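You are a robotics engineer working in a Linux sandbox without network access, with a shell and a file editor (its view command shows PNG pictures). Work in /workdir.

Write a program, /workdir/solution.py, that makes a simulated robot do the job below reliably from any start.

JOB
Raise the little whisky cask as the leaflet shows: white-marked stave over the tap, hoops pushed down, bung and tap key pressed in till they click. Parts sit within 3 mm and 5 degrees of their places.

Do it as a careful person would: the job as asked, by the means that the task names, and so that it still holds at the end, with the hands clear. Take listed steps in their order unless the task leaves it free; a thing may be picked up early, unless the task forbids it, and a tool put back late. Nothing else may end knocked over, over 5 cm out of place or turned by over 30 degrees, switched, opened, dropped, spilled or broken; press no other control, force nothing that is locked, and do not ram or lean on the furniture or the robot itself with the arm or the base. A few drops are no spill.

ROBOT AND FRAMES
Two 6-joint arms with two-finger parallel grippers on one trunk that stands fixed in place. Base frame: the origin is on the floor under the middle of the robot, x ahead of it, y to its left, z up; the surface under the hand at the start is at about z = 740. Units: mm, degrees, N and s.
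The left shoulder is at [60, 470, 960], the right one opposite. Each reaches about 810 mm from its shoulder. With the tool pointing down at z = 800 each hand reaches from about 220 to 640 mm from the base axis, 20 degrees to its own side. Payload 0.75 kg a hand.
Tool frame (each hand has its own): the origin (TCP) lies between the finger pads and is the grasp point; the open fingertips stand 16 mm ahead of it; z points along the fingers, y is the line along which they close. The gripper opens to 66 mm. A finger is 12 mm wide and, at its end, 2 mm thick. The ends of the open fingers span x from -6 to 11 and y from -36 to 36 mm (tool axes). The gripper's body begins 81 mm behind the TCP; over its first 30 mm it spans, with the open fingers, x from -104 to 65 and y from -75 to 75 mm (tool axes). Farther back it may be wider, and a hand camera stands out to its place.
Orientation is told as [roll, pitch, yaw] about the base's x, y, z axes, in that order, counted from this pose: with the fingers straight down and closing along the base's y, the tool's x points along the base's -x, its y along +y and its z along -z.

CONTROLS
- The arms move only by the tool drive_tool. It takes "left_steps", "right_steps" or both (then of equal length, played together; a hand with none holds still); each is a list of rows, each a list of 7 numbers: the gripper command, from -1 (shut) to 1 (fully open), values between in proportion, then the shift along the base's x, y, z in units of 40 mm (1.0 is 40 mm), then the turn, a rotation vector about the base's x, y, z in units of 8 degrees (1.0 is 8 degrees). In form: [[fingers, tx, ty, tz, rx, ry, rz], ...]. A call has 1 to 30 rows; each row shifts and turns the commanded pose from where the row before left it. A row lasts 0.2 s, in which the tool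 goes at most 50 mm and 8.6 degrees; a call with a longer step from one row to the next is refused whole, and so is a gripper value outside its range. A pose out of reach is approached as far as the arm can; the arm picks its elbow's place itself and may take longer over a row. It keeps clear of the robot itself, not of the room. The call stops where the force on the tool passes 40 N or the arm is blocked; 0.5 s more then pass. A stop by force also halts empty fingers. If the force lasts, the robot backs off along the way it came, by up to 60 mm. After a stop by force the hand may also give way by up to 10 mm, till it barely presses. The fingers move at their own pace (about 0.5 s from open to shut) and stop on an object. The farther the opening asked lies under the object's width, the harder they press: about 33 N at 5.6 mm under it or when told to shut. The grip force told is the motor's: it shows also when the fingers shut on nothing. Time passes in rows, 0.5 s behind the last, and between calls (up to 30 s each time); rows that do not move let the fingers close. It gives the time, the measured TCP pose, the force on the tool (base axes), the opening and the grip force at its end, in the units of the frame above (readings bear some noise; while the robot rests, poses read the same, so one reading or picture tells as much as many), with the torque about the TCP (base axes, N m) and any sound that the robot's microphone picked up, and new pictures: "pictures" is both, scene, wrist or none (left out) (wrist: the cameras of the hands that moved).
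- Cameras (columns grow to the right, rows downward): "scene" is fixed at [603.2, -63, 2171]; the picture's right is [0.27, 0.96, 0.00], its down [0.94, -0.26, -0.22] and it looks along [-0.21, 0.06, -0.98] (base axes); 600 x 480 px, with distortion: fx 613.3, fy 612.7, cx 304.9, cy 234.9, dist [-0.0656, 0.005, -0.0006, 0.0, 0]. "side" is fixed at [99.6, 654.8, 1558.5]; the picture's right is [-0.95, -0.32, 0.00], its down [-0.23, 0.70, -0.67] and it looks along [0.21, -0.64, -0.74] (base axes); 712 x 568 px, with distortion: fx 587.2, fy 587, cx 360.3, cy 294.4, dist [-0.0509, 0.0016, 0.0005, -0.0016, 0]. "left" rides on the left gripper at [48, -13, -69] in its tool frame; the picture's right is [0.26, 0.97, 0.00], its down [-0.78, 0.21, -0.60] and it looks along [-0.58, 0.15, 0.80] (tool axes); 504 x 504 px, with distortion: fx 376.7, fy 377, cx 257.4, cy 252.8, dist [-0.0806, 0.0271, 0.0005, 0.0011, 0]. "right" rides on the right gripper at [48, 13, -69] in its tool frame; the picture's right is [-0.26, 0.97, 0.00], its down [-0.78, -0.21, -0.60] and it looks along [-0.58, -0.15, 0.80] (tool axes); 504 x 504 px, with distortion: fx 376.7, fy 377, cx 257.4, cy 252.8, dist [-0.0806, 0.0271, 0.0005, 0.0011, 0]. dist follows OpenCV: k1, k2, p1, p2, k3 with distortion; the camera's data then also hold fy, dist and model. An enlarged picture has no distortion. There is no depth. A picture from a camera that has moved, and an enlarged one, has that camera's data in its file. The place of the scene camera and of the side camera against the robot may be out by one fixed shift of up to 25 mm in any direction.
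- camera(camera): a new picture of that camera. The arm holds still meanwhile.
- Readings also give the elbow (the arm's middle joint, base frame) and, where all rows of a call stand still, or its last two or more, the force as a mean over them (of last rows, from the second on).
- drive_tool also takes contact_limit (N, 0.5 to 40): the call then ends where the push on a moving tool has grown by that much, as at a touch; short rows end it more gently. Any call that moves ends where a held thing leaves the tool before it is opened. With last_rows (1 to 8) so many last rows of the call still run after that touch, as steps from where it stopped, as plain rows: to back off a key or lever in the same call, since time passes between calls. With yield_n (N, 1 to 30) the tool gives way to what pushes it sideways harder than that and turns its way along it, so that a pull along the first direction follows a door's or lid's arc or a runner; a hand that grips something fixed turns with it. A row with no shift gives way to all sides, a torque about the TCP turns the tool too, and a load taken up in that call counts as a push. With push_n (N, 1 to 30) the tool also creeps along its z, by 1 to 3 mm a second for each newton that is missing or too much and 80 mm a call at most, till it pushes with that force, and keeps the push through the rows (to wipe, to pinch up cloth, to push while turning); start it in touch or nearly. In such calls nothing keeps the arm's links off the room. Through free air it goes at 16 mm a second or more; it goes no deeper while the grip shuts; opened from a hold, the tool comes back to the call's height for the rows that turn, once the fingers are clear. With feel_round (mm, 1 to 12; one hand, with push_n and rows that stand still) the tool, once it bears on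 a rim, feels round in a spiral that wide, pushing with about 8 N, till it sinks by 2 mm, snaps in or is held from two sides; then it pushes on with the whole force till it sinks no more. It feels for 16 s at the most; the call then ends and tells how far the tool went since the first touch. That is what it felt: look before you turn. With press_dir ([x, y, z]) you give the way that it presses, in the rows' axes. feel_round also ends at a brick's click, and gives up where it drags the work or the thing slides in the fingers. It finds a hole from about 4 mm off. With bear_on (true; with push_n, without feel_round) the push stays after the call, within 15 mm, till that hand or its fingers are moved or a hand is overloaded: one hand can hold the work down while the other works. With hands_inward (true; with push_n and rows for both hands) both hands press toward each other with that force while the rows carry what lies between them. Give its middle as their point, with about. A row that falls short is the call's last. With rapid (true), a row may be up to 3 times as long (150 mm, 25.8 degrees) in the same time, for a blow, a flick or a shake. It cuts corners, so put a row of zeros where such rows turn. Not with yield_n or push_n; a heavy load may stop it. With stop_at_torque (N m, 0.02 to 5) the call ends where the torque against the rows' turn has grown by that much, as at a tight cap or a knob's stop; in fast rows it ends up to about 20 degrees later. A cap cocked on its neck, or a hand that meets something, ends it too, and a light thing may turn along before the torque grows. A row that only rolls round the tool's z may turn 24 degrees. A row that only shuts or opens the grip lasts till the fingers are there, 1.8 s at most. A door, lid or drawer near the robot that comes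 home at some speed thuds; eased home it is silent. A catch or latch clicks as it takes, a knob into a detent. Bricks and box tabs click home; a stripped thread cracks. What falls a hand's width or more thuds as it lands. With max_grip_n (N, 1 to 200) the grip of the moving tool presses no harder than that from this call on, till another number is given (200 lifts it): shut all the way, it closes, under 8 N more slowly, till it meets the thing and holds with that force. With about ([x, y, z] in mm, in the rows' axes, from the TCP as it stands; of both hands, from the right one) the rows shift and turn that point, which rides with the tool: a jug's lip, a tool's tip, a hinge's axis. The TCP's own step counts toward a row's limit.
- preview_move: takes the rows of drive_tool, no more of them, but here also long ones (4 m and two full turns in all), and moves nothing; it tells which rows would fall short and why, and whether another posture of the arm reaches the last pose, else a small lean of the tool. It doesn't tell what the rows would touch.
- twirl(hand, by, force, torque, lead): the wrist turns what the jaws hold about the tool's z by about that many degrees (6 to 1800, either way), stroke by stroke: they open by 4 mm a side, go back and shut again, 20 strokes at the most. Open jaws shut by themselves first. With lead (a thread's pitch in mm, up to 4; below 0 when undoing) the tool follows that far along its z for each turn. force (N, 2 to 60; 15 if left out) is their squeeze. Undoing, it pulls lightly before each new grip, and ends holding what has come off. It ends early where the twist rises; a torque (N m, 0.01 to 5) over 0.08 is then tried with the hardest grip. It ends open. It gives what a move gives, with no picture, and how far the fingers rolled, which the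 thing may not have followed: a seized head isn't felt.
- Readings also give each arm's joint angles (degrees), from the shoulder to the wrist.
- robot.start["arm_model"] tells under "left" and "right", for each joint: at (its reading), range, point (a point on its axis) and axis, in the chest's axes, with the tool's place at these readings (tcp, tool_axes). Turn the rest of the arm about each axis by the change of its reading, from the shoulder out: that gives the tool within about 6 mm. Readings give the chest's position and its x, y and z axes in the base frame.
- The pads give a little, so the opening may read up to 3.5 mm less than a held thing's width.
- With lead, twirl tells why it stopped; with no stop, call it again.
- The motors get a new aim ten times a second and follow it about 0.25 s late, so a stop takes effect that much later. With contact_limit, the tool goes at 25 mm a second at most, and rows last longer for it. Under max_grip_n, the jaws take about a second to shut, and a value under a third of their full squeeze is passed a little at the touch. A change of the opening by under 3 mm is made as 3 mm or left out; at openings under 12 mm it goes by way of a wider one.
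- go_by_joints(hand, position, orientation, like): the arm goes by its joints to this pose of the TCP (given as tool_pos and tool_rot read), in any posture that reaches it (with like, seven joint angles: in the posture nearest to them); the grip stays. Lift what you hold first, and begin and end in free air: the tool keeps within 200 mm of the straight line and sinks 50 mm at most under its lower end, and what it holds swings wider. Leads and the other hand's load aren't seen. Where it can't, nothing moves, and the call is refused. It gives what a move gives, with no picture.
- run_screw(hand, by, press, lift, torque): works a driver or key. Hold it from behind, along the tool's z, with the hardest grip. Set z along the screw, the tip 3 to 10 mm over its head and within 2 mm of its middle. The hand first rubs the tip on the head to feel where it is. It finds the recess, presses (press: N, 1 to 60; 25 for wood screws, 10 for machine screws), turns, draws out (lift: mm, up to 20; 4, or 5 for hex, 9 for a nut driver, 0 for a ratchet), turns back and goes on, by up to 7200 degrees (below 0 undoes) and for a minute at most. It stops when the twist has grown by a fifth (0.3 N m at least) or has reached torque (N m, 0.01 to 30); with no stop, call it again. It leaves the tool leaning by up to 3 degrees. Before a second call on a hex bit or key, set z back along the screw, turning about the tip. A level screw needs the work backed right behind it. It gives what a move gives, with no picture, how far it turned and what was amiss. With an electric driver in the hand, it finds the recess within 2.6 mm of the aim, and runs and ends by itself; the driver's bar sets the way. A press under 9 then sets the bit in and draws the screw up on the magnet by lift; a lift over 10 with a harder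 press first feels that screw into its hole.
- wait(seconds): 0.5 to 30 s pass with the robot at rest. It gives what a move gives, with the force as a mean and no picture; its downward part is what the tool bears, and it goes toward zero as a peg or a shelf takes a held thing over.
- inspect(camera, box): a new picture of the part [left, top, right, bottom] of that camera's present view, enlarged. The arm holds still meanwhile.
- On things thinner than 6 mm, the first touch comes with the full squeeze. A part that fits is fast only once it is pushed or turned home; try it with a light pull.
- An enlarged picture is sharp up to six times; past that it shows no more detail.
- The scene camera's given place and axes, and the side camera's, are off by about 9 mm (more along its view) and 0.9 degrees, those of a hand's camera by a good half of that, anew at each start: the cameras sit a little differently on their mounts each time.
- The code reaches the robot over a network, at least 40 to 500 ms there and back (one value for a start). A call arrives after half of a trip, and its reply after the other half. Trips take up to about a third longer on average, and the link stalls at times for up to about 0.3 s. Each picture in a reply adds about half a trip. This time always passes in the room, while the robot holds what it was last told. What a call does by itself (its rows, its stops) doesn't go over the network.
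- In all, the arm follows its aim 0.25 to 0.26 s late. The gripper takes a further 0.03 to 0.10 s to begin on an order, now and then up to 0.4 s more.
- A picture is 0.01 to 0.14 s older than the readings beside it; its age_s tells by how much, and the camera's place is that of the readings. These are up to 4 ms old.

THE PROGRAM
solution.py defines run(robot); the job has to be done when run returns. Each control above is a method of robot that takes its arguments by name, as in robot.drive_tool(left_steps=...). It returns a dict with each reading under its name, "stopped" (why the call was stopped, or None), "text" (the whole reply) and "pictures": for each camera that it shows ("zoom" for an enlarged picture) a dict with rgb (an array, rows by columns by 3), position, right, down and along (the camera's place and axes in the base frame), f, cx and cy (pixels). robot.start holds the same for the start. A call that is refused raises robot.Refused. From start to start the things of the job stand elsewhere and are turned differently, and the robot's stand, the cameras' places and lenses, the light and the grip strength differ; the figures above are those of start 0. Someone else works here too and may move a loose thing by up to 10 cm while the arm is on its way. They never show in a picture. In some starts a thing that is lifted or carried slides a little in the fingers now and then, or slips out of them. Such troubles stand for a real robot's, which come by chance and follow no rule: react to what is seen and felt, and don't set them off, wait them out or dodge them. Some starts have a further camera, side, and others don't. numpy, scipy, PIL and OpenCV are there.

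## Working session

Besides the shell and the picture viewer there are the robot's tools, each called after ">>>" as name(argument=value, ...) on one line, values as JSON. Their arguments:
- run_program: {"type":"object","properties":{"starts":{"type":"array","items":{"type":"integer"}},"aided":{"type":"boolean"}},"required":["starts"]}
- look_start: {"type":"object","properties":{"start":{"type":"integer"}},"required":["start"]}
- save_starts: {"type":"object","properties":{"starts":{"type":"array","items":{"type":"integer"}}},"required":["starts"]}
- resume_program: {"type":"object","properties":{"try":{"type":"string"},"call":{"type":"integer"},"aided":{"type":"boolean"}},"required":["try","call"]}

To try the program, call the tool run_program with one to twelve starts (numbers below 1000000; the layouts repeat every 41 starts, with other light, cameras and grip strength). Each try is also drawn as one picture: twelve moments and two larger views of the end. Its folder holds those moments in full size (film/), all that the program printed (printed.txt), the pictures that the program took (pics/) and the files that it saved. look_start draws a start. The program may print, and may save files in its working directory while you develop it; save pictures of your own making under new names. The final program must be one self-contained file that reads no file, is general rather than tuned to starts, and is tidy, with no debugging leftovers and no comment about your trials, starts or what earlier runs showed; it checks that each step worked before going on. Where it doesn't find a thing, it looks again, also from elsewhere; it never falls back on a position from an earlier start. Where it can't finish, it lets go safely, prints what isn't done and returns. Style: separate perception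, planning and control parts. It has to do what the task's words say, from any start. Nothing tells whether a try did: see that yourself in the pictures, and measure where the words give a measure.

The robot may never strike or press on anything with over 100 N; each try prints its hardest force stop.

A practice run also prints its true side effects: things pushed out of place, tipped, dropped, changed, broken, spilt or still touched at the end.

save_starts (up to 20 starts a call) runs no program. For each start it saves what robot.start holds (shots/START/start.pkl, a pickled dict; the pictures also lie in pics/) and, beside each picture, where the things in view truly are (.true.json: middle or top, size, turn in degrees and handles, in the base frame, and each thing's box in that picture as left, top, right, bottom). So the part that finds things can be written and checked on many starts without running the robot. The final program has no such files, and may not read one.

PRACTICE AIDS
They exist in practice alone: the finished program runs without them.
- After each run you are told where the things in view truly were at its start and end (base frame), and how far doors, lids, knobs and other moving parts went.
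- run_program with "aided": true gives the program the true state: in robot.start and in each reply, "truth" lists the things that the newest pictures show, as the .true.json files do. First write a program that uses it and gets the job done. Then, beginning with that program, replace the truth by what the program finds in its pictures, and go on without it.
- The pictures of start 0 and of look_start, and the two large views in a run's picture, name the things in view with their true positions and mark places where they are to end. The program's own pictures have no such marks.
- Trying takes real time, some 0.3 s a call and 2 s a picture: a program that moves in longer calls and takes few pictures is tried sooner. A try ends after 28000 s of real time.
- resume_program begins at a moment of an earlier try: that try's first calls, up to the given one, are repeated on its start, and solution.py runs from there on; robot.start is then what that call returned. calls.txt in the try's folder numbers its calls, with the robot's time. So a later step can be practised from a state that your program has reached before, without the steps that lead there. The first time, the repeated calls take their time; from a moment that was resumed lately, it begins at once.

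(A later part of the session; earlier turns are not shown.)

>>> run_program(starts=[0,1,3,4,5,7,10,32,8,9,11,12], aided=true)

```text
start 0: the program ran to its end; ended at 1572 s after 872 calls; force stops 0; side effects: none; picture: runs/020_start0/film.png
truly, at the start (base frame, mm): marked tap stave middle [361.0, 131.0, 815.0], turned 0.0 degrees; oak stave middle [425.0, 316.0, 815.0], turned 0.0 degrees; oak stave middle [425.0, 279.0, 815.0], turned 0.0 degrees; oak stave middle [425.0, 242.0, 815.0], turned 0.0 degrees; oak stave middle [425.0, 205.0, 815.0], turned 0.0 degrees; oak stave middle [425.0, 168.0, 815.0], turned 0.0 degrees; oak stave middle [425.0, 131.0, 815.0], turned 0.0 degrees; oak stave middle [361.0, 316.0, 815.0], turned 0.0 degrees; oak stave middle [361.0, 279.0, 815.0], turned 0.0 degrees; oak stave middle [361.0, 242.0, 815.0], turned 0.0 degrees; oak stave middle [361.0, 205.0, 815.0], turned 0.0 degrees; oak stave middle [361.0, 168.0, 815.0], turned 0.0 degrees; large hoop middle [255.0, -170.0, 747.0], turned 90.0 degrees; medium hoop middle [496.0, -242.0, 747.0], turned -91.0 degrees; small hoop middle [249.0, 299.0, 747.0], turned 94.0 degrees; cask lid middle [219.0, 136.0, 757.0], turned 91.0 degrees
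truly, at the end (base frame, mm): marked tap stave middle [295.0, -4.0, 872.0], turned -90.0 degrees; oak stave middle [406.0, -5.0, 872.0], turned 90.0 degrees; oak stave middle [302.0, 23.0, 872.0], turned -120.0 degrees; oak stave middle [323.0, 43.0, 872.0], turned -150.0 degrees; oak stave middle [399.0, 22.0, 872.0], turned 120.0 degrees; oak stave middle [378.0, 43.0, 872.0], turned 150.0 degrees; oak stave middle [350.0, 51.0, 872.0], turned 180.0 degrees; oak stave middle [378.0, -53.0, 872.0], turned 30.0 degrees; oak stave middle [398.0, -33.0, 872.0], turned 60.0 degrees; oak stave middle [350.0, -60.0, 872.0], turned 0.0 degrees; oak stave middle [323.0, -53.0, 872.0], turned -30.0 degrees; oak stave middle [302.0, -33.0, 872.0], turned -60.0 degrees; large hoop middle [350.0, -5.0, 844.0], turned -88.0 degrees; medium hoop middle [350.0, -5.0, 884.0], turned -21.0 degrees; small hoop middle [350.0, -5.0, 922.0], turned -53.0 degrees; cask lid middle [351.0, -4.0, 951.0], turned -135.0 degrees
calls 872 sim 1572.0 real 1594

start 1: the program ran to its end; ended at 1542 s after 798 calls; force stops 0; side effects: none; picture: runs/020_start1/film.png
truly, at the start (base frame, mm): marked tap stave middle [361.0, 180.0, 815.0], turned 0.0 degrees; oak stave middle [425.0, 365.0, 815.0], turned 0.0 degrees; oak stave middle [425.0, 328.0, 815.0], turned 0.0 degrees; oak stave middle [425.0, 291.0, 815.0], turned 0.0 degrees; oak stave middle [425.0, 254.0, 815.0], turned 0.0 degrees; oak stave middle [425.0, 217.0, 815.0], turned 0.0 degrees; oak stave middle [425.0, 180.0, 815.0], turned 0.0 degrees; oak stave middle [361.0, 365.0, 815.0], turned 0.0 degrees; oak stave middle [361.0, 328.0, 815.0], turned 0.0 degrees; oak stave middle [361.0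, 291.0, 815.0], turned 0.0 degrees; oak stave middle [361.0, 254.0, 815.0], turned 0.0 degrees; oak stave middle [361.0, 217.0, 815.0], turned 0.0 degrees; large hoop middle [255.0, -120.0, 747.0], turned 90.0 degrees; medium hoop middle [488.0, -135.0, 747.0], turned -76.0 degrees; small hoop middle [250.0, 362.0, 747.0], turned 82.0 degrees; cask lid middle [232.0, 185.0, 757.0], turned 89.0 degrees
truly, at the end (base frame, mm): marked tap stave middle [295.0, 45.0, 872.0], turned -90.0 degrees; oak stave middle [322.0, 93.0, 872.0], turned -150.0 degrees; oak stave middle [406.0, 45.0, 872.0], turned 90.0 degrees; oak stave middle [398.0, 72.0, 872.0], turned 120.0 degrees; oak stave middle [378.0, 93.0, 872.0], turned 150.0 degrees; oak stave middle [350.0, 100.0, 872.0], turned -180.0 degrees; oak stave middle [302.0, 73.0, 872.0], turned -120.0 degrees; oak stave middle [398.0, 18.0, 872.0], turned 60.0 degrees; oak stave middle [378.0, -3.0, 872.0], turned 30.0 degrees; oak stave middle [350.0, -10.0, 872.0], turned 0.0 degrees; oak stave middle [322.0, -3.0, 872.0], turned -30.0 degrees; oak stave middle [302.0, 17.0, 872.0], turned -60.0 degrees; large hoop middle [350.0, 45.0, 843.0], turned -87.0 degrees; medium hoop middle [350.0, 45.0, 881.0], turned 27.0 degrees; small hoop middle [350.0, 45.0, 923.0], turned 171.0 degrees; cask lid middle [350.0, 46.0, 951.0], turned 89.0 degrees
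calls 798 sim 1541.5 real 1462

start 3: the program ran to its end; ended at 1594 s after 817 calls; force stops 0; side effects: none; picture: runs/020_start3/film.png
truly, at the start (base frame, mm): marked tap stave middle [411.0, 280.0, 815.0], turned 0.0 degrees; oak stave middle [475.0, 465.0, 815.0], turned 0.0 degrees; oak stave middle [475.0, 428.0, 815.0], turned 0.0 degrees; oak stave middle [475.0, 391.0, 815.0], turned 0.0 degrees; oak stave middle [475.0, 354.0, 815.0], turned 0.0 degrees; oak stave middle [475.0, 317.0, 815.0], turned 0.0 degrees; oak stave middle [475.0, 280.0, 815.0], turned 0.0 degrees; oak stave middle [411.0, 465.0, 815.0], turned 0.0 degrees; oak stave middle [411.0, 428.0, 815.0], turned 0.0 degrees; oak stave middle [411.0, 391.0, 815.0], turned 0.0 degrees; oak stave middle [411.0, 354.0, 815.0], turned 0.0 degrees; oak stave middle [411.0, 317.0, 815.0], turned 0.0 degrees; large hoop middle [347.0, -19.0, 747.0], turned -94.0 degrees; medium hoop middle [550.0, -62.0, 747.0], turned 115.0 degrees; small hoop middle [301.0, 430.0, 747.0], turned 91.0 degrees; cask lid middle [288.0, 293.0, 757.0], turned 83.0 degrees
truly, at the end (base frame, mm): marked tap stave middle [344.0, 145.0, 872.0], turned -90.0 degrees; oak stave middle [352.0, 173.0, 872.0], turned -120.0 degrees; oak stave middle [372.0, 193.0, 872.0], turned -150.0 degrees; oak stave middle [448.0, 173.0, 872.0], turned 120.0 degrees; oak stave middle [448.0, 117.0, 872.0], turned 60.0 degrees; oak stave middle [427.0, 97.0, 872.0], turned 30.0 degrees; oak stave middle [428.0, 193.0, 872.0], turned 150.0 degrees; oak stave middle [400.0, 201.0, 872.0], turned 180.0 degrees; oak stave middle [455.0, 145.0, 872.0], turned 90.0 degrees; oak stave middle [400.0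, 90.0, 872.0], turned 0.0 degrees; oak stave middle [372.0, 97.0, 872.0], turned -30.0 degrees; oak stave middle [352.0, 117.0, 872.0], turned -60.0 degrees; large hoop middle [400.0, 145.0, 844.0], turned 86.0 degrees; medium hoop middle [400.0, 145.0, 882.0], turned 114.0 degrees; small hoop middle [400.0, 145.0, 922.0], turned -65.0 degrees; cask lid middle [401.0, 145.0, 951.0], turned 128.0 degrees
calls 817 sim 1593.9 real 1438

start 4: the program ran to its end; ended at 1599 s after 888 calls; force stops 0; side effects: none; picture: runs/020_start4/film.png
truly, at the start (base frame, mm): marked tap stave middle [361.0, 230.0, 815.0], turned 0.0 degrees; oak stave middle [425.0, 415.0, 815.0], turned 0.0 degrees; oak stave middle [425.0, 378.0, 815.0], turned 0.0 degrees; oak stave middle [425.0, 341.0, 815.0], turned 0.0 degrees; oak stave middle [425.0, 304.0, 815.0], turned 0.0 degrees; oak stave middle [425.0, 267.0, 815.0], turned 0.0 degrees; oak stave middle [425.0, 230.0, 815.0], turned 0.0 degrees; oak stave middle [361.0, 415.0, 815.0], turned 0.0 degrees; oak stave middle [361.0, 378.0, 815.0], turned 0.0 degrees; oak stave middle [361.0, 341.0, 815.0], turned 0.0 degrees; oak stave middle [361.0, 304.0, 815.0], turned 0.0 degrees; oak stave middle [361.0, 267.0, 815.0], turned 0.0 degrees; large hoop middle [271.0, -90.0, 747.0], turned 85.0 degrees; medium hoop middle [466.0, -130.0, 747.0], turned -33.0 degrees; small hoop middle [248.0, 400.0, 747.0], turned 94.0 degrees; cask lid middle [264.0, 239.0, 757.0], turned 94.0 degrees
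truly, at the end (base frame, mm): marked tap stave middle [295.0, 95.0, 872.0], turned -90.0 degrees; oak stave middle [322.0, 143.0, 872.0], turned -150.0 degrees; oak stave middle [398.0, 67.0, 872.0], turned 60.0 degrees; oak stave middle [406.0, 95.0, 872.0], turned 90.0 degrees; oak stave middle [398.0, 123.0, 872.0], turned 120.0 degrees; oak stave middle [378.0, 143.0, 872.0], turned 150.0 degrees; oak stave middle [350.0, 150.0, 872.0], turned 180.0 degrees; oak stave middle [302.0, 123.0, 872.0], turned -120.0 degrees; oak stave middle [378.0, 47.0, 872.0], turned 30.0 degrees; oak stave middle [302.0, 67.0, 872.0], turned -60.0 degrees; oak stave middle [322.0, 47.0, 872.0], turned -30.0 degrees; oak stave middle [350.0, 40.0, 872.0], turned 0.0 degrees; large hoop middle [350.0, 95.0, 844.0], turned -64.0 degrees; medium hoop middle [350.0, 95.0, 882.0], turned -19.0 degrees; small hoop middle [350.0, 95.0, 921.0], turned 172.0 degrees; cask lid middle [350.0, 95.0, 951.0], turned 125.0 degrees
calls 888 sim 1598.9 real 1495

start 5: the program ran to its end; ended at 1640 s after 847 calls; force stops 0; side effects: none; picture: runs/020_start5/film.png
truly, at the start (base frame, mm): marked tap stave middle [411.0, 330.0, 815.0], turned 0.0 degrees; oak stave middle [475.0, 515.0, 815.0], turned 0.0 degrees; oak stave middle [475.0, 478.0, 815.0], turned 0.0 degrees; oak stave middle [475.0, 441.0, 815.0], turned 0.0 degrees; oak stave middle [475.0, 404.0, 815.0], turned 0.0 degrees; oak stave middle [475.0, 367.0, 815.0], turned 0.0 degrees; oak stave middle [475.0, 330.0, 815.0], turned 0.0 degrees; oak stave middle [411.0, 515.0, 815.0], turned 0.0 degrees; oak stave middle [411.0, 478.0, 815.0], turned 0.0 degrees; oak stave middle [411.0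, 441.0, 815.0], turned 0.0 degrees; oak stave middle [411.0, 404.0, 815.0], turned 0.0 degrees; oak stave middle [411.0, 367.0, 815.0], turned 0.0 degrees; large hoop middle [297.0, 4.0, 747.0], turned 84.0 degrees; medium hoop middle [475.0, 12.0, 747.0], turned 54.0 degrees; small hoop middle [275.0, 496.0, 747.0], turned 89.0 degrees; cask lid middle [288.0, 344.0, 757.0], turned 88.0 degrees
truly, at the end (base frame, mm): marked tap stave middle [345.0, 195.0, 872.0], turned -90.0 degrees; oak stave middle [428.0, 243.0, 872.0], turned 150.0 degrees; oak stave middle [456.0, 195.0, 872.0], turned 90.0 degrees; oak stave middle [448.0, 223.0, 872.0], turned 120.0 degrees; oak stave middle [400.0, 250.0, 872.0], turned -180.0 degrees; oak stave middle [401.0, 140.0, 872.0], turned 0.0 degrees; oak stave middle [372.0, 147.0, 872.0], turned -30.0 degrees; oak stave middle [448.0, 168.0, 872.0], turned 60.0 degrees; oak stave middle [352.0, 222.0, 872.0], turned -120.0 degrees; oak stave middle [372.0, 243.0, 872.0], turned -150.0 degrees; oak stave middle [428.0, 147.0, 872.0], turned 30.0 degrees; oak stave middle [352.0, 167.0, 872.0], turned -60.0 degrees; large hoop middle [400.0, 195.0, 844.0], turned -26.0 degrees; medium hoop middle [400.0, 195.0, 884.0], turned -18.0 degrees; small hoop middle [400.0, 195.0, 921.0], turned 179.0 degrees; cask lid middle [401.0, 195.0, 951.0], turned 13.0 degrees
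Trying again: the lid is no longer where it was
calls 847 sim 1639.9 real 1473

start 7: the program ran to its end; ended at 2241 s after 999 calls; force stops 0; side effects: none; picture: runs/020_start7/film.png
truly, at the start (base frame, mm): marked tap stave middle [461.0, 130.0, 815.0], turned 0.0 degrees; oak stave middle [525.0, 315.0, 815.0], turned 0.0 degrees; oak stave middle [525.0, 278.0, 815.0], turned 0.0 degrees; oak stave middle [525.0, 241.0, 815.0], turned 0.0 degrees; oak stave middle [525.0, 204.0, 815.0], turned 0.0 degrees; oak stave middle [525.0, 167.0, 815.0], turned 0.0 degrees; oak stave middle [525.0, 130.0, 815.0], turned 0.0 degrees; oak stave middle [461.0, 315.0, 815.0], turned 0.0 degrees; oak stave middle [461.0, 278.0, 815.0], turned 0.0 degrees; oak stave middle [461.0, 241.0, 815.0], turned 0.0 degrees; oak stave middle [461.0, 204.0, 815.0], turned 0.0 degrees; oak stave middle [461.0, 167.0, 815.0], turned 0.0 degrees; large hoop middle [341.0, -190.0, 747.0], turned 95.0 degrees; medium hoop middle [521.0, -173.0, 747.0], turned 101.0 degrees; small hoop middle [331.0, 307.0, 747.0], turned -100.0 degrees; cask lid middle [327.0, 148.0, 757.0], turned 95.0 degrees
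truly, at the end (base frame, mm): marked tap stave middle [395.0, -5.0, 872.0], turned -90.0 degrees; oak stave middle [450.0, -60.0, 872.0], turned 0.0 degrees; oak stave middle [451.0, 50.0, 872.0], turned -180.0 degrees; oak stave middle [478.0, 43.0, 872.0], turned 150.0 degrees; oak stave middle [422.0, -53.0, 872.0], turned -30.0 degrees; oak stave middle [402.0, -33.0, 872.0], turned -60.0 degrees; oak stave middle [402.0, 23.0, 872.0], turned -120.0 degrees; oak stave middle [498.0, -32.0, 872.0], turned 60.0 degrees; oak stave middle [423.0, 43.0, 872.0], turned -150.0 degrees; oak stave middle [506.0, -5.0, 872.0], turned 90.0 degrees; oak stave middle [478.0, -53.0, 872.0], turned 30.0 degrees; oak stave middle [498.0, 23.0, 872.0], turned 120.0 degrees; large hoop middle [450.0, -5.0, 844.0], turned 146.0 degrees; medium hoop middle [450.0, -5.0, 884.0], turned 129.0 degrees; small hoop middle [451.0, -5.0, 921.0], turned -161.0 degrees; cask lid middle [451.0, -4.0, 951.0], turned 34.0 degrees
calls 999 sim 2240.5 real 2110

start 10: the program ran to its end; ended at 2022 s after 952 calls; force stops 0; side effects: none; picture: runs/020_start10/film.png
truly, at the start (base frame, mm): marked tap stave middle [511.0, 231.0, 815.0], turned 0.0 degrees; oak stave middle [575.0, 416.0, 815.0], turned 0.0 degrees; oak stave middle [575.0, 379.0, 815.0], turned 0.0 degrees; oak stave middle [575.0, 342.0, 815.0], turned 0.0 degrees; oak stave middle [575.0, 305.0, 815.0], turned 0.0 degrees; oak stave middle [575.0, 268.0, 815.0], turned 0.0 degrees; oak stave middle [575.0, 231.0, 815.0], turned 0.0 degrees; oak stave middle [511.0, 416.0, 815.0], turned 0.0 degrees; oak stave middle [511.0, 379.0, 815.0], turned 0.0 degrees; oak stave middle [511.0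, 342.0, 815.0], turned 0.0 degrees; oak stave middle [511.0, 305.0, 815.0], turned 0.0 degrees; oak stave middle [511.0, 268.0, 815.0], turned 0.0 degrees; large hoop middle [396.0, -98.0, 747.0], turned 76.0 degrees; medium hoop middle [624.0, -90.0, 747.0], turned 136.0 degrees; small hoop middle [418.0, 406.0, 747.0], turned 88.0 degrees; cask lid middle [385.0, 241.0, 757.0], turned 95.0 degrees
truly, at the end (base frame, mm): marked tap stave middle [445.0, 95.0, 872.0], turned -90.0 degrees; oak stave middle [472.0, 143.0, 872.0], turned -150.0 degrees; oak stave middle [500.0, 151.0, 872.0], turned -180.0 degrees; oak stave middle [528.0, 143.0, 872.0], turned 150.0 degrees; oak stave middle [500.0, 40.0, 872.0], turned 0.0 degrees; oak stave middle [473.0, 47.0, 872.0], turned -30.0 degrees; oak stave middle [452.0, 68.0, 872.0], turned -60.0 degrees; oak stave middle [452.0, 123.0, 872.0], turned -120.0 degrees; oak stave middle [548.0, 123.0, 872.0], turned 120.0 degrees; oak stave middle [548.0, 68.0, 872.0], turned 60.0 degrees; oak stave middle [528.0, 47.0, 872.0], turned 30.0 degrees; oak stave middle [555.0, 96.0, 872.0], turned 90.0 degrees; large hoop middle [500.0, 95.0, 844.0], turned 90.0 degrees; medium hoop middle [500.0, 96.0, 884.0], turned 155.0 degrees; small hoop middle [500.0, 95.0, 922.0], turned 42.0 degrees; cask lid middle [500.0, 96.0, 951.0], turned 66.0 degrees
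Trying again: stopped in row 6 (left hand): the held thing left the tool; the commanded pose is now the measured one
calls 952 sim 2021.5 real 1818

start 32: the program ran to its end; ended at 1859 s after 926 calls; force stops 0; side effects: none; picture: runs/020_start32/film.png
truly, at the start (base frame, mm): marked tap stave middle [361.0, -20.0, 815.0], turned 0.0 degrees; oak stave middle [425.0, 165.0, 815.0], turned 0.0 degrees; oak stave middle [425.0, 128.0, 815.0], turned 0.0 degrees; oak stave middle [425.0, 91.0, 815.0], turned 0.0 degrees; oak stave middle [425.0, 54.0, 815.0], turned 0.0 degrees; oak stave middle [425.0, 17.0, 815.0], turned 0.0 degrees; oak stave middle [425.0, -20.0, 815.0], turned 0.0 degrees; oak stave middle [361.0, 165.0, 815.0], turned 0.0 degrees; oak stave middle [361.0, 128.0, 815.0], turned 0.0 degrees; oak stave middle [361.0, 91.0, 815.0], turned 0.0 degrees; oak stave middle [361.0, 54.0, 815.0], turned 0.0 degrees; oak stave middle [361.0, 17.0, 815.0], turned 0.0 degrees; large hoop middle [277.0, -367.0, 747.0], turned 90.0 degrees; medium hoop middle [517.0, -366.0, 747.0], turned 5.0 degrees; small hoop middle [247.0, 155.0, 747.0], turned 78.0 degrees; cask lid middle [255.0, -8.0, 757.0], turned 98.0 degrees
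truly, at the end (base frame, mm): marked tap stave middle [295.0, -155.0, 872.0], turned -90.0 degrees; oak stave middle [322.0, -203.0, 872.0], turned -30.0 degrees; oak stave middle [302.0, -127.0, 872.0], turned -120.0 degrees; oak stave middle [302.0, -183.0, 872.0], turned -60.0 degrees; oak stave middle [398.0, -183.0, 872.0], turned 60.0 degrees; oak stave middle [398.0, -127.0, 872.0], turned 120.0 degrees; oak stave middle [405.0, -155.0, 872.0], turned 90.0 degrees; oak stave middle [322.0, -107.0, 872.0], turned -150.0 degrees; oak stave middle [350.0, -210.0, 872.0], turned 0.0 degrees; oak stave middle [378.0, -203.0, 872.0], turned 30.0 degrees; oak stave middle [377.0, -107.0, 872.0], turned 150.0 degrees; oak stave middle [350.0, -100.0, 872.0], turned -180.0 degrees; large hoop middle [350.0, -155.0, 844.0], turned 123.0 degrees; medium hoop middle [350.0, -155.0, 883.0], turned -53.0 degrees; small hoop middle [350.0, -155.0, 923.0], turned 154.0 degrees; cask lid middle [350.0, -155.0, 951.0], turned 98.0 degrees
calls 926 sim 1859.2 real 1627

start 8: the program ran to its end; ended at 1536 s after 787 calls; force stops 0; side effects: none; picture: runs/020_start8/film.png
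truly, at the start (base frame, mm): marked tap stave middle [411.0, 330.0, 815.0], turned 0.0 degrees; oak stave middle [475.0, 515.0, 815.0], turned 0.0 degrees; oak stave middle [475.0, 478.0, 815.0], turned 0.0 degrees; oak stave middle [475.0, 441.0, 815.0], turned 0.0 degrees; oak stave middle [475.0, 404.0, 815.0], turned 0.0 degrees; oak stave middle [475.0, 367.0, 815.0], turned 0.0 degrees; oak stave middle [475.0, 330.0, 815.0], turned 0.0 degrees; oak stave middle [411.0, 515.0, 815.0], turned 0.0 degrees; oak stave middle [411.0, 478.0, 815.0], turned 0.0 degrees; oak stave middle [411.0, 441.0, 815.0], turned 0.0 degrees; oak stave middle [411.0, 404.0, 815.0], turned 0.0 degrees; oak stave middle [411.0, 367.0, 815.0], turned 0.0 degrees; large hoop middle [305.0, 30.0, 747.0], turned 90.0 degrees; medium hoop middle [521.0, -31.0, 747.0], turned 79.0 degrees; small hoop middle [294.0, 482.0, 747.0], turned 93.0 degrees; cask lid middle [273.0, 337.0, 757.0], turned 94.0 degrees
truly, at the end (base frame, mm): marked tap stave middle [345.0, 195.0, 872.0], turned -90.0 degrees; oak stave middle [400.0, 251.0, 872.0], turned 179.0 degrees; oak stave middle [455.0, 196.0, 872.0], turned 90.0 degrees; oak stave middle [448.0, 223.0, 872.0], turned 120.0 degrees; oak stave middle [427.0, 243.0, 872.0], turned 150.0 degrees; oak stave middle [400.0, 140.0, 872.0], turned 0.0 degrees; oak stave middle [372.0, 147.0, 872.0], turned -30.0 degrees; oak stave middle [448.0, 167.0, 872.0], turned 60.0 degrees; oak stave middle [372.0, 243.0, 872.0], turned -150.0 degrees; oak stave middle [352.0, 223.0, 872.0], turned -120.0 degrees; oak stave middle [427.0, 147.0, 872.0], turned 30.0 degrees; oak stave middle [352.0, 167.0, 872.0], turned -60.0 degrees; large hoop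 middle [400.0, 195.0, 843.0], turned 164.0 degrees; medium hoop middle [400.0, 195.0, 883.0], turned 66.0 degrees; small hoop middle [400.0, 195.0, 922.0], turned 139.0 degrees; cask lid middle [401.0, 195.0, 951.0], turned 5.0 degrees
calls 787 sim 1536.0 real 1393

start 9: the program ran to its end; ended at 1131 s after 630 calls; force stops 0; side effects: none; picture: runs/020_start9/film.png
truly, at the start (base frame, mm): marked tap stave middle [411.0, 131.0, 815.0], turned 0.0 degrees; oak stave middle [475.0, 316.0, 815.0], turned 0.0 degrees; oak stave middle [475.0, 279.0, 815.0], turned 0.0 degrees; oak stave middle [475.0, 242.0, 815.0], turned 0.0 degrees; oak stave middle [475.0, 205.0, 815.0], turned 0.0 degrees; oak stave middle [475.0, 168.0, 815.0], turned 0.0 degrees; oak stave middle [475.0, 131.0, 815.0], turned 0.0 degrees; oak stave middle [411.0, 316.0, 815.0], turned 0.0 degrees; oak stave middle [411.0, 279.0, 815.0], turned 0.0 degrees; oak stave middle [411.0, 242.0, 815.0], turned 0.0 degrees; oak stave middle [411.0, 205.0, 815.0], turned 0.0 degrees; oak stave middle [411.0, 168.0, 815.0], turned 0.0 degrees; large hoop middle [289.0, -194.0, 747.0], turned -3.0 degrees; medium hoop middle [472.0, -183.0, 747.0], turned 113.0 degrees; small hoop middle [278.0, 311.0, 747.0], turned 5.0 degrees; cask lid middle [281.0, 138.0, 757.0], turned 87.0 degrees
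truly, at the end (base frame, mm): marked tap stave middle [345.0, -5.0, 872.0], turned -90.0 degrees; oak stave middle [456.0, -5.0, 872.0], turned 90.0 degrees; oak stave middle [448.0, 23.0, 872.0], turned 120.0 degrees; oak stave middle [428.0, 43.0, 872.0], turned 150.0 degrees; oak stave middle [400.0, 51.0, 872.0], turned -180.0 degrees; oak stave middle [372.0, 43.0, 872.0], turned -150.0 degrees; oak stave middle [352.0, 23.0, 872.0], turned -120.0 degrees; oak stave middle [448.0, -33.0, 872.0], turned 60.0 degrees; oak stave middle [427.0, -53.0, 872.0], turned 30.0 degrees; oak stave middle [399.0, -60.0, 872.0], turned -1.0 degrees; oak stave middle [372.0, -53.0, 872.0], turned -30.0 degrees; oak stave middle [352.0, -32.0, 872.0], turned -61.0 degrees; large hoop middle [400.0, -5.0, 844.0], turned 176.0 degrees; medium hoop middle [400.0, -5.0, 883.0], turned -171.0 degrees; small hoop middle [278.0, 311.0, 747.0], turned 5.0 degrees; cask lid middle [281.0, 138.0, 757.0], turned 87.0 degrees
Stopped, as the small hoop is out of reach. Not done: fitting the small hoop, pressing in the lid, pressing in the bung, pressing in the tap key.
calls 630 sim 1131.1 real 989

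start 11: the program ran to its end; ended at 1455 s after 793 calls; force stops 0; side effects: none; picture: runs/020_start11/film.png
truly, at the start (base frame, mm): marked tap stave middle [411.0, 230.0, 815.0], turned 0.0 degrees; oak stave middle [475.0, 415.0, 815.0], turned 0.0 degrees; oak stave middle [475.0, 378.0, 815.0], turned 0.0 degrees; oak stave middle [475.0, 341.0, 815.0], turned 0.0 degrees; oak stave middle [475.0, 304.0, 815.0], turned 0.0 degrees; oak stave middle [475.0, 267.0, 815.0], turned 0.0 degrees; oak stave middle [475.0, 230.0, 815.0], turned 0.0 degrees; oak stave middle [411.0, 415.0, 815.0], turned 0.0 degrees; oak stave middle [411.0, 378.0, 815.0], turned 0.0 degrees; oak stave middle [411.0, 341.0, 815.0], turned 0.0 degrees; oak stave middle [411.0, 304.0, 815.0], turned 0.0 degrees; oak stave middle [411.0, 267.0, 815.0], turned 0.0 degrees; large hoop middle [346.0, -79.0, 747.0], turned 102.0 degrees; medium hoop middle [532.0, -85.0, 747.0], turned 145.0 degrees; small hoop middle [295.0, 405.0, 747.0], turned 89.0 degrees; cask lid middle [280.0, 242.0, 757.0], turned 98.0 degrees
truly, at the end (base frame, mm): marked tap stave middle [345.0, 95.0, 872.0], turned -90.0 degrees; oak stave middle [373.0, 143.0, 872.0], turned -150.0 degrees; oak stave middle [400.0, 150.0, 872.0], turned 180.0 degrees; oak stave middle [448.0, 67.0, 872.0], turned 60.0 degrees; oak stave middle [455.0, 95.0, 872.0], turned 90.0 degrees; oak stave middle [448.0, 123.0, 872.0], turned 120.0 degrees; oak stave middle [428.0, 143.0, 872.0], turned 150.0 degrees; oak stave middle [352.0, 122.0, 872.0], turned -120.0 degrees; oak stave middle [427.0, 47.0, 872.0], turned 30.0 degrees; oak stave middle [352.0, 68.0, 872.0], turned -60.0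 degrees; oak stave middle [372.0, 47.0, 872.0], turned -30.0 degrees; oak stave middle [400.0, 39.0, 872.0], turned 0.0 degrees; large hoop middle [400.0, 95.0, 844.0], turned 27.0 degrees; medium hoop middle [400.0, 95.0, 883.0], turned 145.0 degrees; small hoop middle [400.0, 95.0, 922.0], turned -118.0 degrees; cask lid middle [401.0, 95.0, 951.0], turned 98.0 degrees
calls 793 sim 1455.3 real 1418

start 12: the program ran to its end; ended at 1358 s after 643 calls; force stops 0; side effects: none; picture: runs/020_start12/film.png
truly, at the start (base frame, mm): marked tap stave middle [361.0, 230.0, 815.0], turned 0.0 degrees; oak stave middle [425.0, 415.0, 815.0], turned 0.0 degrees; oak stave middle [425.0, 378.0, 815.0], turned 0.0 degrees; oak stave middle [425.0, 341.0, 815.0], turned 0.0 degrees; oak stave middle [425.0, 304.0, 815.0], turned 0.0 degrees; oak stave middle [425.0, 267.0, 815.0], turned 0.0 degrees; oak stave middle [425.0, 230.0, 815.0], turned 0.0 degrees; oak stave middle [361.0, 415.0, 815.0], turned 0.0 degrees; oak stave middle [361.0, 378.0, 815.0], turned 0.0 degrees; oak stave middle [361.0, 341.0, 815.0], turned 0.0 degrees; oak stave middle [361.0, 304.0, 815.0], turned 0.0 degrees; oak stave middle [361.0, 267.0, 815.0], turned 0.0 degrees; large hoop middle [255.0, -70.0, 747.0], turned 90.0 degrees; medium hoop middle [453.0, -64.0, 747.0], turned 3.0 degrees; small hoop middle [255.0, 399.0, 747.0], turned 91.0 degrees; cask lid middle [257.0, 244.0, 757.0], turned 95.0 degrees
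truly, at the end (base frame, mm): marked tap stave middle [295.0, 94.0, 872.0], turned -90.0 degrees; oak stave middle [349.0, 150.0, 872.0], turned -180.0 degrees; oak stave middle [398.0, 67.0, 872.0], turned 60.0 degrees; oak stave middle [406.0, 95.0, 872.0], turned 90.0 degrees; oak stave middle [398.0, 123.0, 872.0], turned 120.0 degrees; oak stave middle [378.0, 143.0, 872.0], turned 150.0 degrees; oak stave middle [302.0, 122.0, 872.0], turned -120.0 degrees; oak stave middle [321.0, 142.0, 872.0], turned -150.0 degrees; oak stave middle [378.0, 47.0, 872.0], turned 30.0 degrees; oak stave middle [302.0, 67.0, 872.0], turned -60.0 degrees; oak stave middle [322.0, 47.0, 872.0], turned -30.0 degrees; oak stave middle [350.0, 40.0, 872.0], turned 0.0 degrees; large hoop middle [350.0, 95.0, 843.0], turned -29.0 degrees; medium hoop middle [350.0, 95.0, 884.0], turned 17.0 degrees; small hoop middle [255.0, 399.0, 747.0], turned 91.0 degrees; cask lid middle [257.0, 244.0, 757.0], turned 95.0 degrees
Stopped, as the small hoop is out of reach. Not done: fitting the small hoop, pressing in the lid, pressing in the bung, pressing in the tap key.
calls 643 sim 1357.8 real 1159
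```

```bash
cd /workdir
ls runs/020_start9 runs/020_start12 | head -30; for s in 9 12; do grep "small hoop" runs/020_start$s/log.txt | head -4 | cut -c1-140; done; for s in 0 1 3 4 5 7 10 32 8 11; do echo -n "$s: snaps $(grep -c snap runs/020_start$s/log.txt) false $(grep -c 'lowered False' runs/020_start$s/log.txt) pushin $(grep -c PUSH_IN runs/020_start$s/log.txt) pushdown $(grep -c PUSH_DOWN runs/020_start$s/log.txt) BAD $(grep -c BAD runs/020_start$s/log.txt) "; grep MISHAP runs/020_start$s/log.txt | cut -c20-60 | sort | uniq -c | tr '\n' ' '; echo; done
```

```text
runs/020_start12:
calls.txt
ck_234_84_908_280_-470_1149.pkl
ck_284_68_1043_280_-470_1149.pkl
ck_350_140_975_226_131_962.pkl
ck_390_164_999_318_6_997.pkl
ck_483_337_928_500_47_950.pkl
ck_488_252_1058_278_-471_1150.pkl
film
film.png
hang.txt
log.pkl
log.txt
pics
printed.txt
solution.py

runs/020_start9:
calls.txt
ck_267_-17_1081_280_-469_1151.pkl
ck_280_471_1151_385_-53_1062.pkl
ck_355_72_1012_405_-112_966.pkl
ck_356_17_983_213_58_947.pkl
ck_386_85_972_428_-114_929.pkl
ck_546_3_960_443_-354_830.pkl
film
film.png
hang.txt
log.pkl
log.txt
  23   59.7 SEARCH ['lid', 'large hoop', 'medium hoop', 'small hoop', 'bung', 'tap key']
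  31   73.0 FOUND small hoop [-121.5, 144.4, 0.0] yaw -0 tilt 0 TRUE-seen [-0.5, 171.5, -0.0] tilt 0
 628 1117.9 CHECKPOINT before fitting the small hoop
 628 1117.9 MISHAP the small hoop is out of reach
  29   79.3 SEARCH ['lid', 'large hoop', 'medium hoop', 'small hoop', 'bung', 'tap key']
  94  216.5 FOUND small hoop [-93.9, 150.6, 0.0] yaw 0 tilt 0 TRUE-seen [-1.1, 154.3, -0.0] tilt 0
 641 1343.7 CHECKPOINT before fitting the small hoop
 641 1343.7 MISHAP the small hoop is out of reach
0: snaps 2 false 4 pushin 0 pushdown 13 BAD 2 
1: snaps 2 false 0 pushin 1 pushdown 13 BAD 2 
3: snaps 2 false 0 pushin 0 pushdown 10 BAD 3 
4: snaps 2 false 0 pushin 0 pushdown 17 BAD 5 
5: snaps 2 false 1 pushin 0 pushdown 10 BAD 8       1 the lid is no longer where it was 
7: snaps 2 false 0 pushin 4 pushdown 16 BAD 1 
10: snaps 2 false 0 pushin 0 pushdown 15 BAD 2       7 no camera gets a view       1 stopped in row 6 (left hand): the held th       1 the lid is not in the fingers 
32: snaps 2 false 0 pushin 1 pushdown 13 BAD 3 
8: snaps 2 false 0 pushin 1 pushdown 10 BAD 4 
11: snaps 2 false 1 pushin 0 pushdown 13 BAD 3 
```

```bash
cd /workdir && ls && wc -l src/*
```

```text
__pycache__
build.sh
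old
pics
runs
shots
solution.py
src
start0
tmp
   210 src/10_geometry.py
   290 src/20_shapes.py
   175 src/25_world.py
   312 src/30_pictures.py
   109 src/35_calibration.py
   196 src/40_things.py
    97 src/50_paths.py
   243 src/55_routes.py
   106 src/57_views.py
   150 src/60_servo.py
   227 src/65_hands.py
   122 src/67_lookout.py
   177 src/70_job.py
   123 src/dev_trace.py
  2537 total
```

```bash
cd /workdir && cat src/67_lookout.py
```

```text
# ======================================================================================
# Control: taking the cameras to where they see things
# ======================================================================================

class Lookout:
    def __init__(self, world, hands):
        self.world, self.hands = world, hands

    def view(self, points, distances, elevations, without=(), dislike=lambda eyes: 0):
        """A shot of these points by the empty hand that has the better view."""
        options = []
        for hand in self.hands:
            if not hand.arm.held:
                busy = hand.partner.arm.held is not None
                solids = self.world.solids(without) + (hand.partner.arm.solids() if busy else [])
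                options.append((*best_view(hand.room(shy=busy), points, solids, distances, elevations, dislike), hand))
        _, q, hand = min(options, key=lambda option: option[0])
        if q is None:
            raise Mishap("no camera gets a view")
        hand.move(q)
        hand.servo.open_to(66)
        return hand.look()

    def two_views(self, points, distances, elevations, without=(), earlier=()):
        """Shots of these points from sides that lie well apart, and not from where the earlier ones were taken."""
        shots, centre = [], points.mean(0)

        def dislike(eyes):
            return (sum(900 * unit(eyes[:, :2] - centre[:2]) @ unit(shot.pose.t[:2] - centre[:2]) for shot in shots)
                    + sum(12 * np.maximum(150 - np.linalg.norm(eyes - shot.pose.t, axis=1), 0) for shot in [*shots, *earlier]))

        for _ in range(2):
            shots.append(self.view(points, distances, elevations, without, dislike))
        return shots

    def check_grip(self, hand):
        """See with both cameras how the held thing sits in the fingers; False if it does not show there."""
        arm, thing = hand.arm, hand.arm.held
        shots = [hand.look()]

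        def dislike(eyes):
            return (1200 * (1 - np.abs(unit(eyes - thing.centre) @ arm.tool.R[:, 0 if thing.shape in HOOPS else 1]))
                    + 12 * np.maximum(150 - np.linalg.norm(eyes - shots[-1].pose.t, axis=1), 0))

        for _ in range(2):
            with contextlib.suppress(Mishap):
                shots.append(self.view(thing.pose(thing.shape.skin[::3]), view_distances(thing.shape), (10, 25, 40, 55), [thing], dislike))
            sighting = in_the_fingers(shots, arm, self.world.solids([thing]))
            if sighting.good:
                thing.pose, arm.grip = sighting.pose, sighting.pose.inverse() @ arm.tool
                return True
        return False

    def measure(self, thing):
        """Look from two sides, and if need be from two more, where a thing is believed to rest; False if it is not there."""
        elevations, shots = (55, 70, 85) if thing.on_table else (20, 30, 45), ()
        for _ in range(2):
            shots = self.two_views(thing.pose(thing.shape.skin[::3]), view_distances(thing.shape), elevations, [thing], shots)
            if self.update(shots, thing):
                return True
        return False

    def measure_ring(self, staves):
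        """Look down on the staves in the groove; the ones that could be made out."""
        shots = self.two_views(circle(50, CASK_TOP + 1, 12)[:, :3], (210, 250, 300), (50, 62))
        return [stave for stave in staves if self.update(shots, stave)]

    def update(self, shots, thing):
        sighting = at_rest(shots, thing, self.world.solids([thing]))
        if sighting.good:
            thing.pose = sighting.pose
        return sighting.good

    def search_table(self, things, near):
        """Look over the table, beginning near a point, till these things are found."""
        for thing in things:
            thing.pose = None
        for elevations in ((70, 85), (50, 60)):
            unseen = table_grid(20).astype(float) + 8 * EZ
            unseen = unseen[np.min([solid.gap(unseen) for solid in FIXTURE_SOLIDS], axis=0) > 10]
            for _ in range(22):
                missing = [thing for thing in things if thing.pose is None]
                if not missing or not len(unseen):
                    break
                first = unseen[np.linalg.norm(unseen - near, axis=1).argmin()]
                patch = np.linalg.norm(unseen - first, axis=1) < 130
                near, seen = unseen[patch].mean(0), np.linalg.norm(unseen - first, axis=1) < 30
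                with contextlib.suppress(Mishap):
                    shot = self.view(unseen[patch][::3], (300, 350, 400, 450), elevations)
                    self.pick_out(shot, missing)
                    seen |= (shot.shows(unseen[:, None] + circle(18, 0, 4)[:, :3]).all(1) & (cdist(unseen, [shot.pose.t])[:, 0] < 480)
                             & unhidden(unseen, shot.pose.t, self.world.solids(self.world.loose) + shot.blockers, 6))
                unseen = unseen[~seen]

    def pick_out(self, shot, things):
        """Whatever in this shot looks like one of the things gets a closer look."""
        for thing in things:
            others = self.world.solids()
            guesses = scan_table(shot, thing.shape, others) if thing.pose is None else []
            likely = best_of(on_the_table([shot], thing.shape, guess, others, 3) for guess in guesses)
            if likely.quality > 0.42:
                points = likely.pose(thing.shape.skin[::3])
                closer = self.view(points, view_distances(thing.shape), (55, 70, 85))
                rivals = [rival for rival in things if rival.pose is None and (rival is thing or {rival.shape, thing.shape} <= {*HOOPS})]
                found = {rival: best_of(on_the_table([closer], rival.shape, guess, others, 4)
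                                        for guess in [likely.pose] + scan_table(closer, rival.shape, others)
                                        if length(guess.t - likely.pose.t) < 60) for rival in rivals}
                best = max(found, key=lambda rival: found[rival].quality)
                if found[best].good:
                    best.pose = found[best].pose

    def find(self, thing, *poses):
        """Find a resting thing: in one of the poses in which it may be, or else somewhere on the table."""
        for pose in poses:
            thing.pose = pose
            if self.measure(thing):
                return
        self.search_table([thing], poses[0].t)
        if thing.pose is None:
            raise Mishap(f"the {thing.name} was not found")
```

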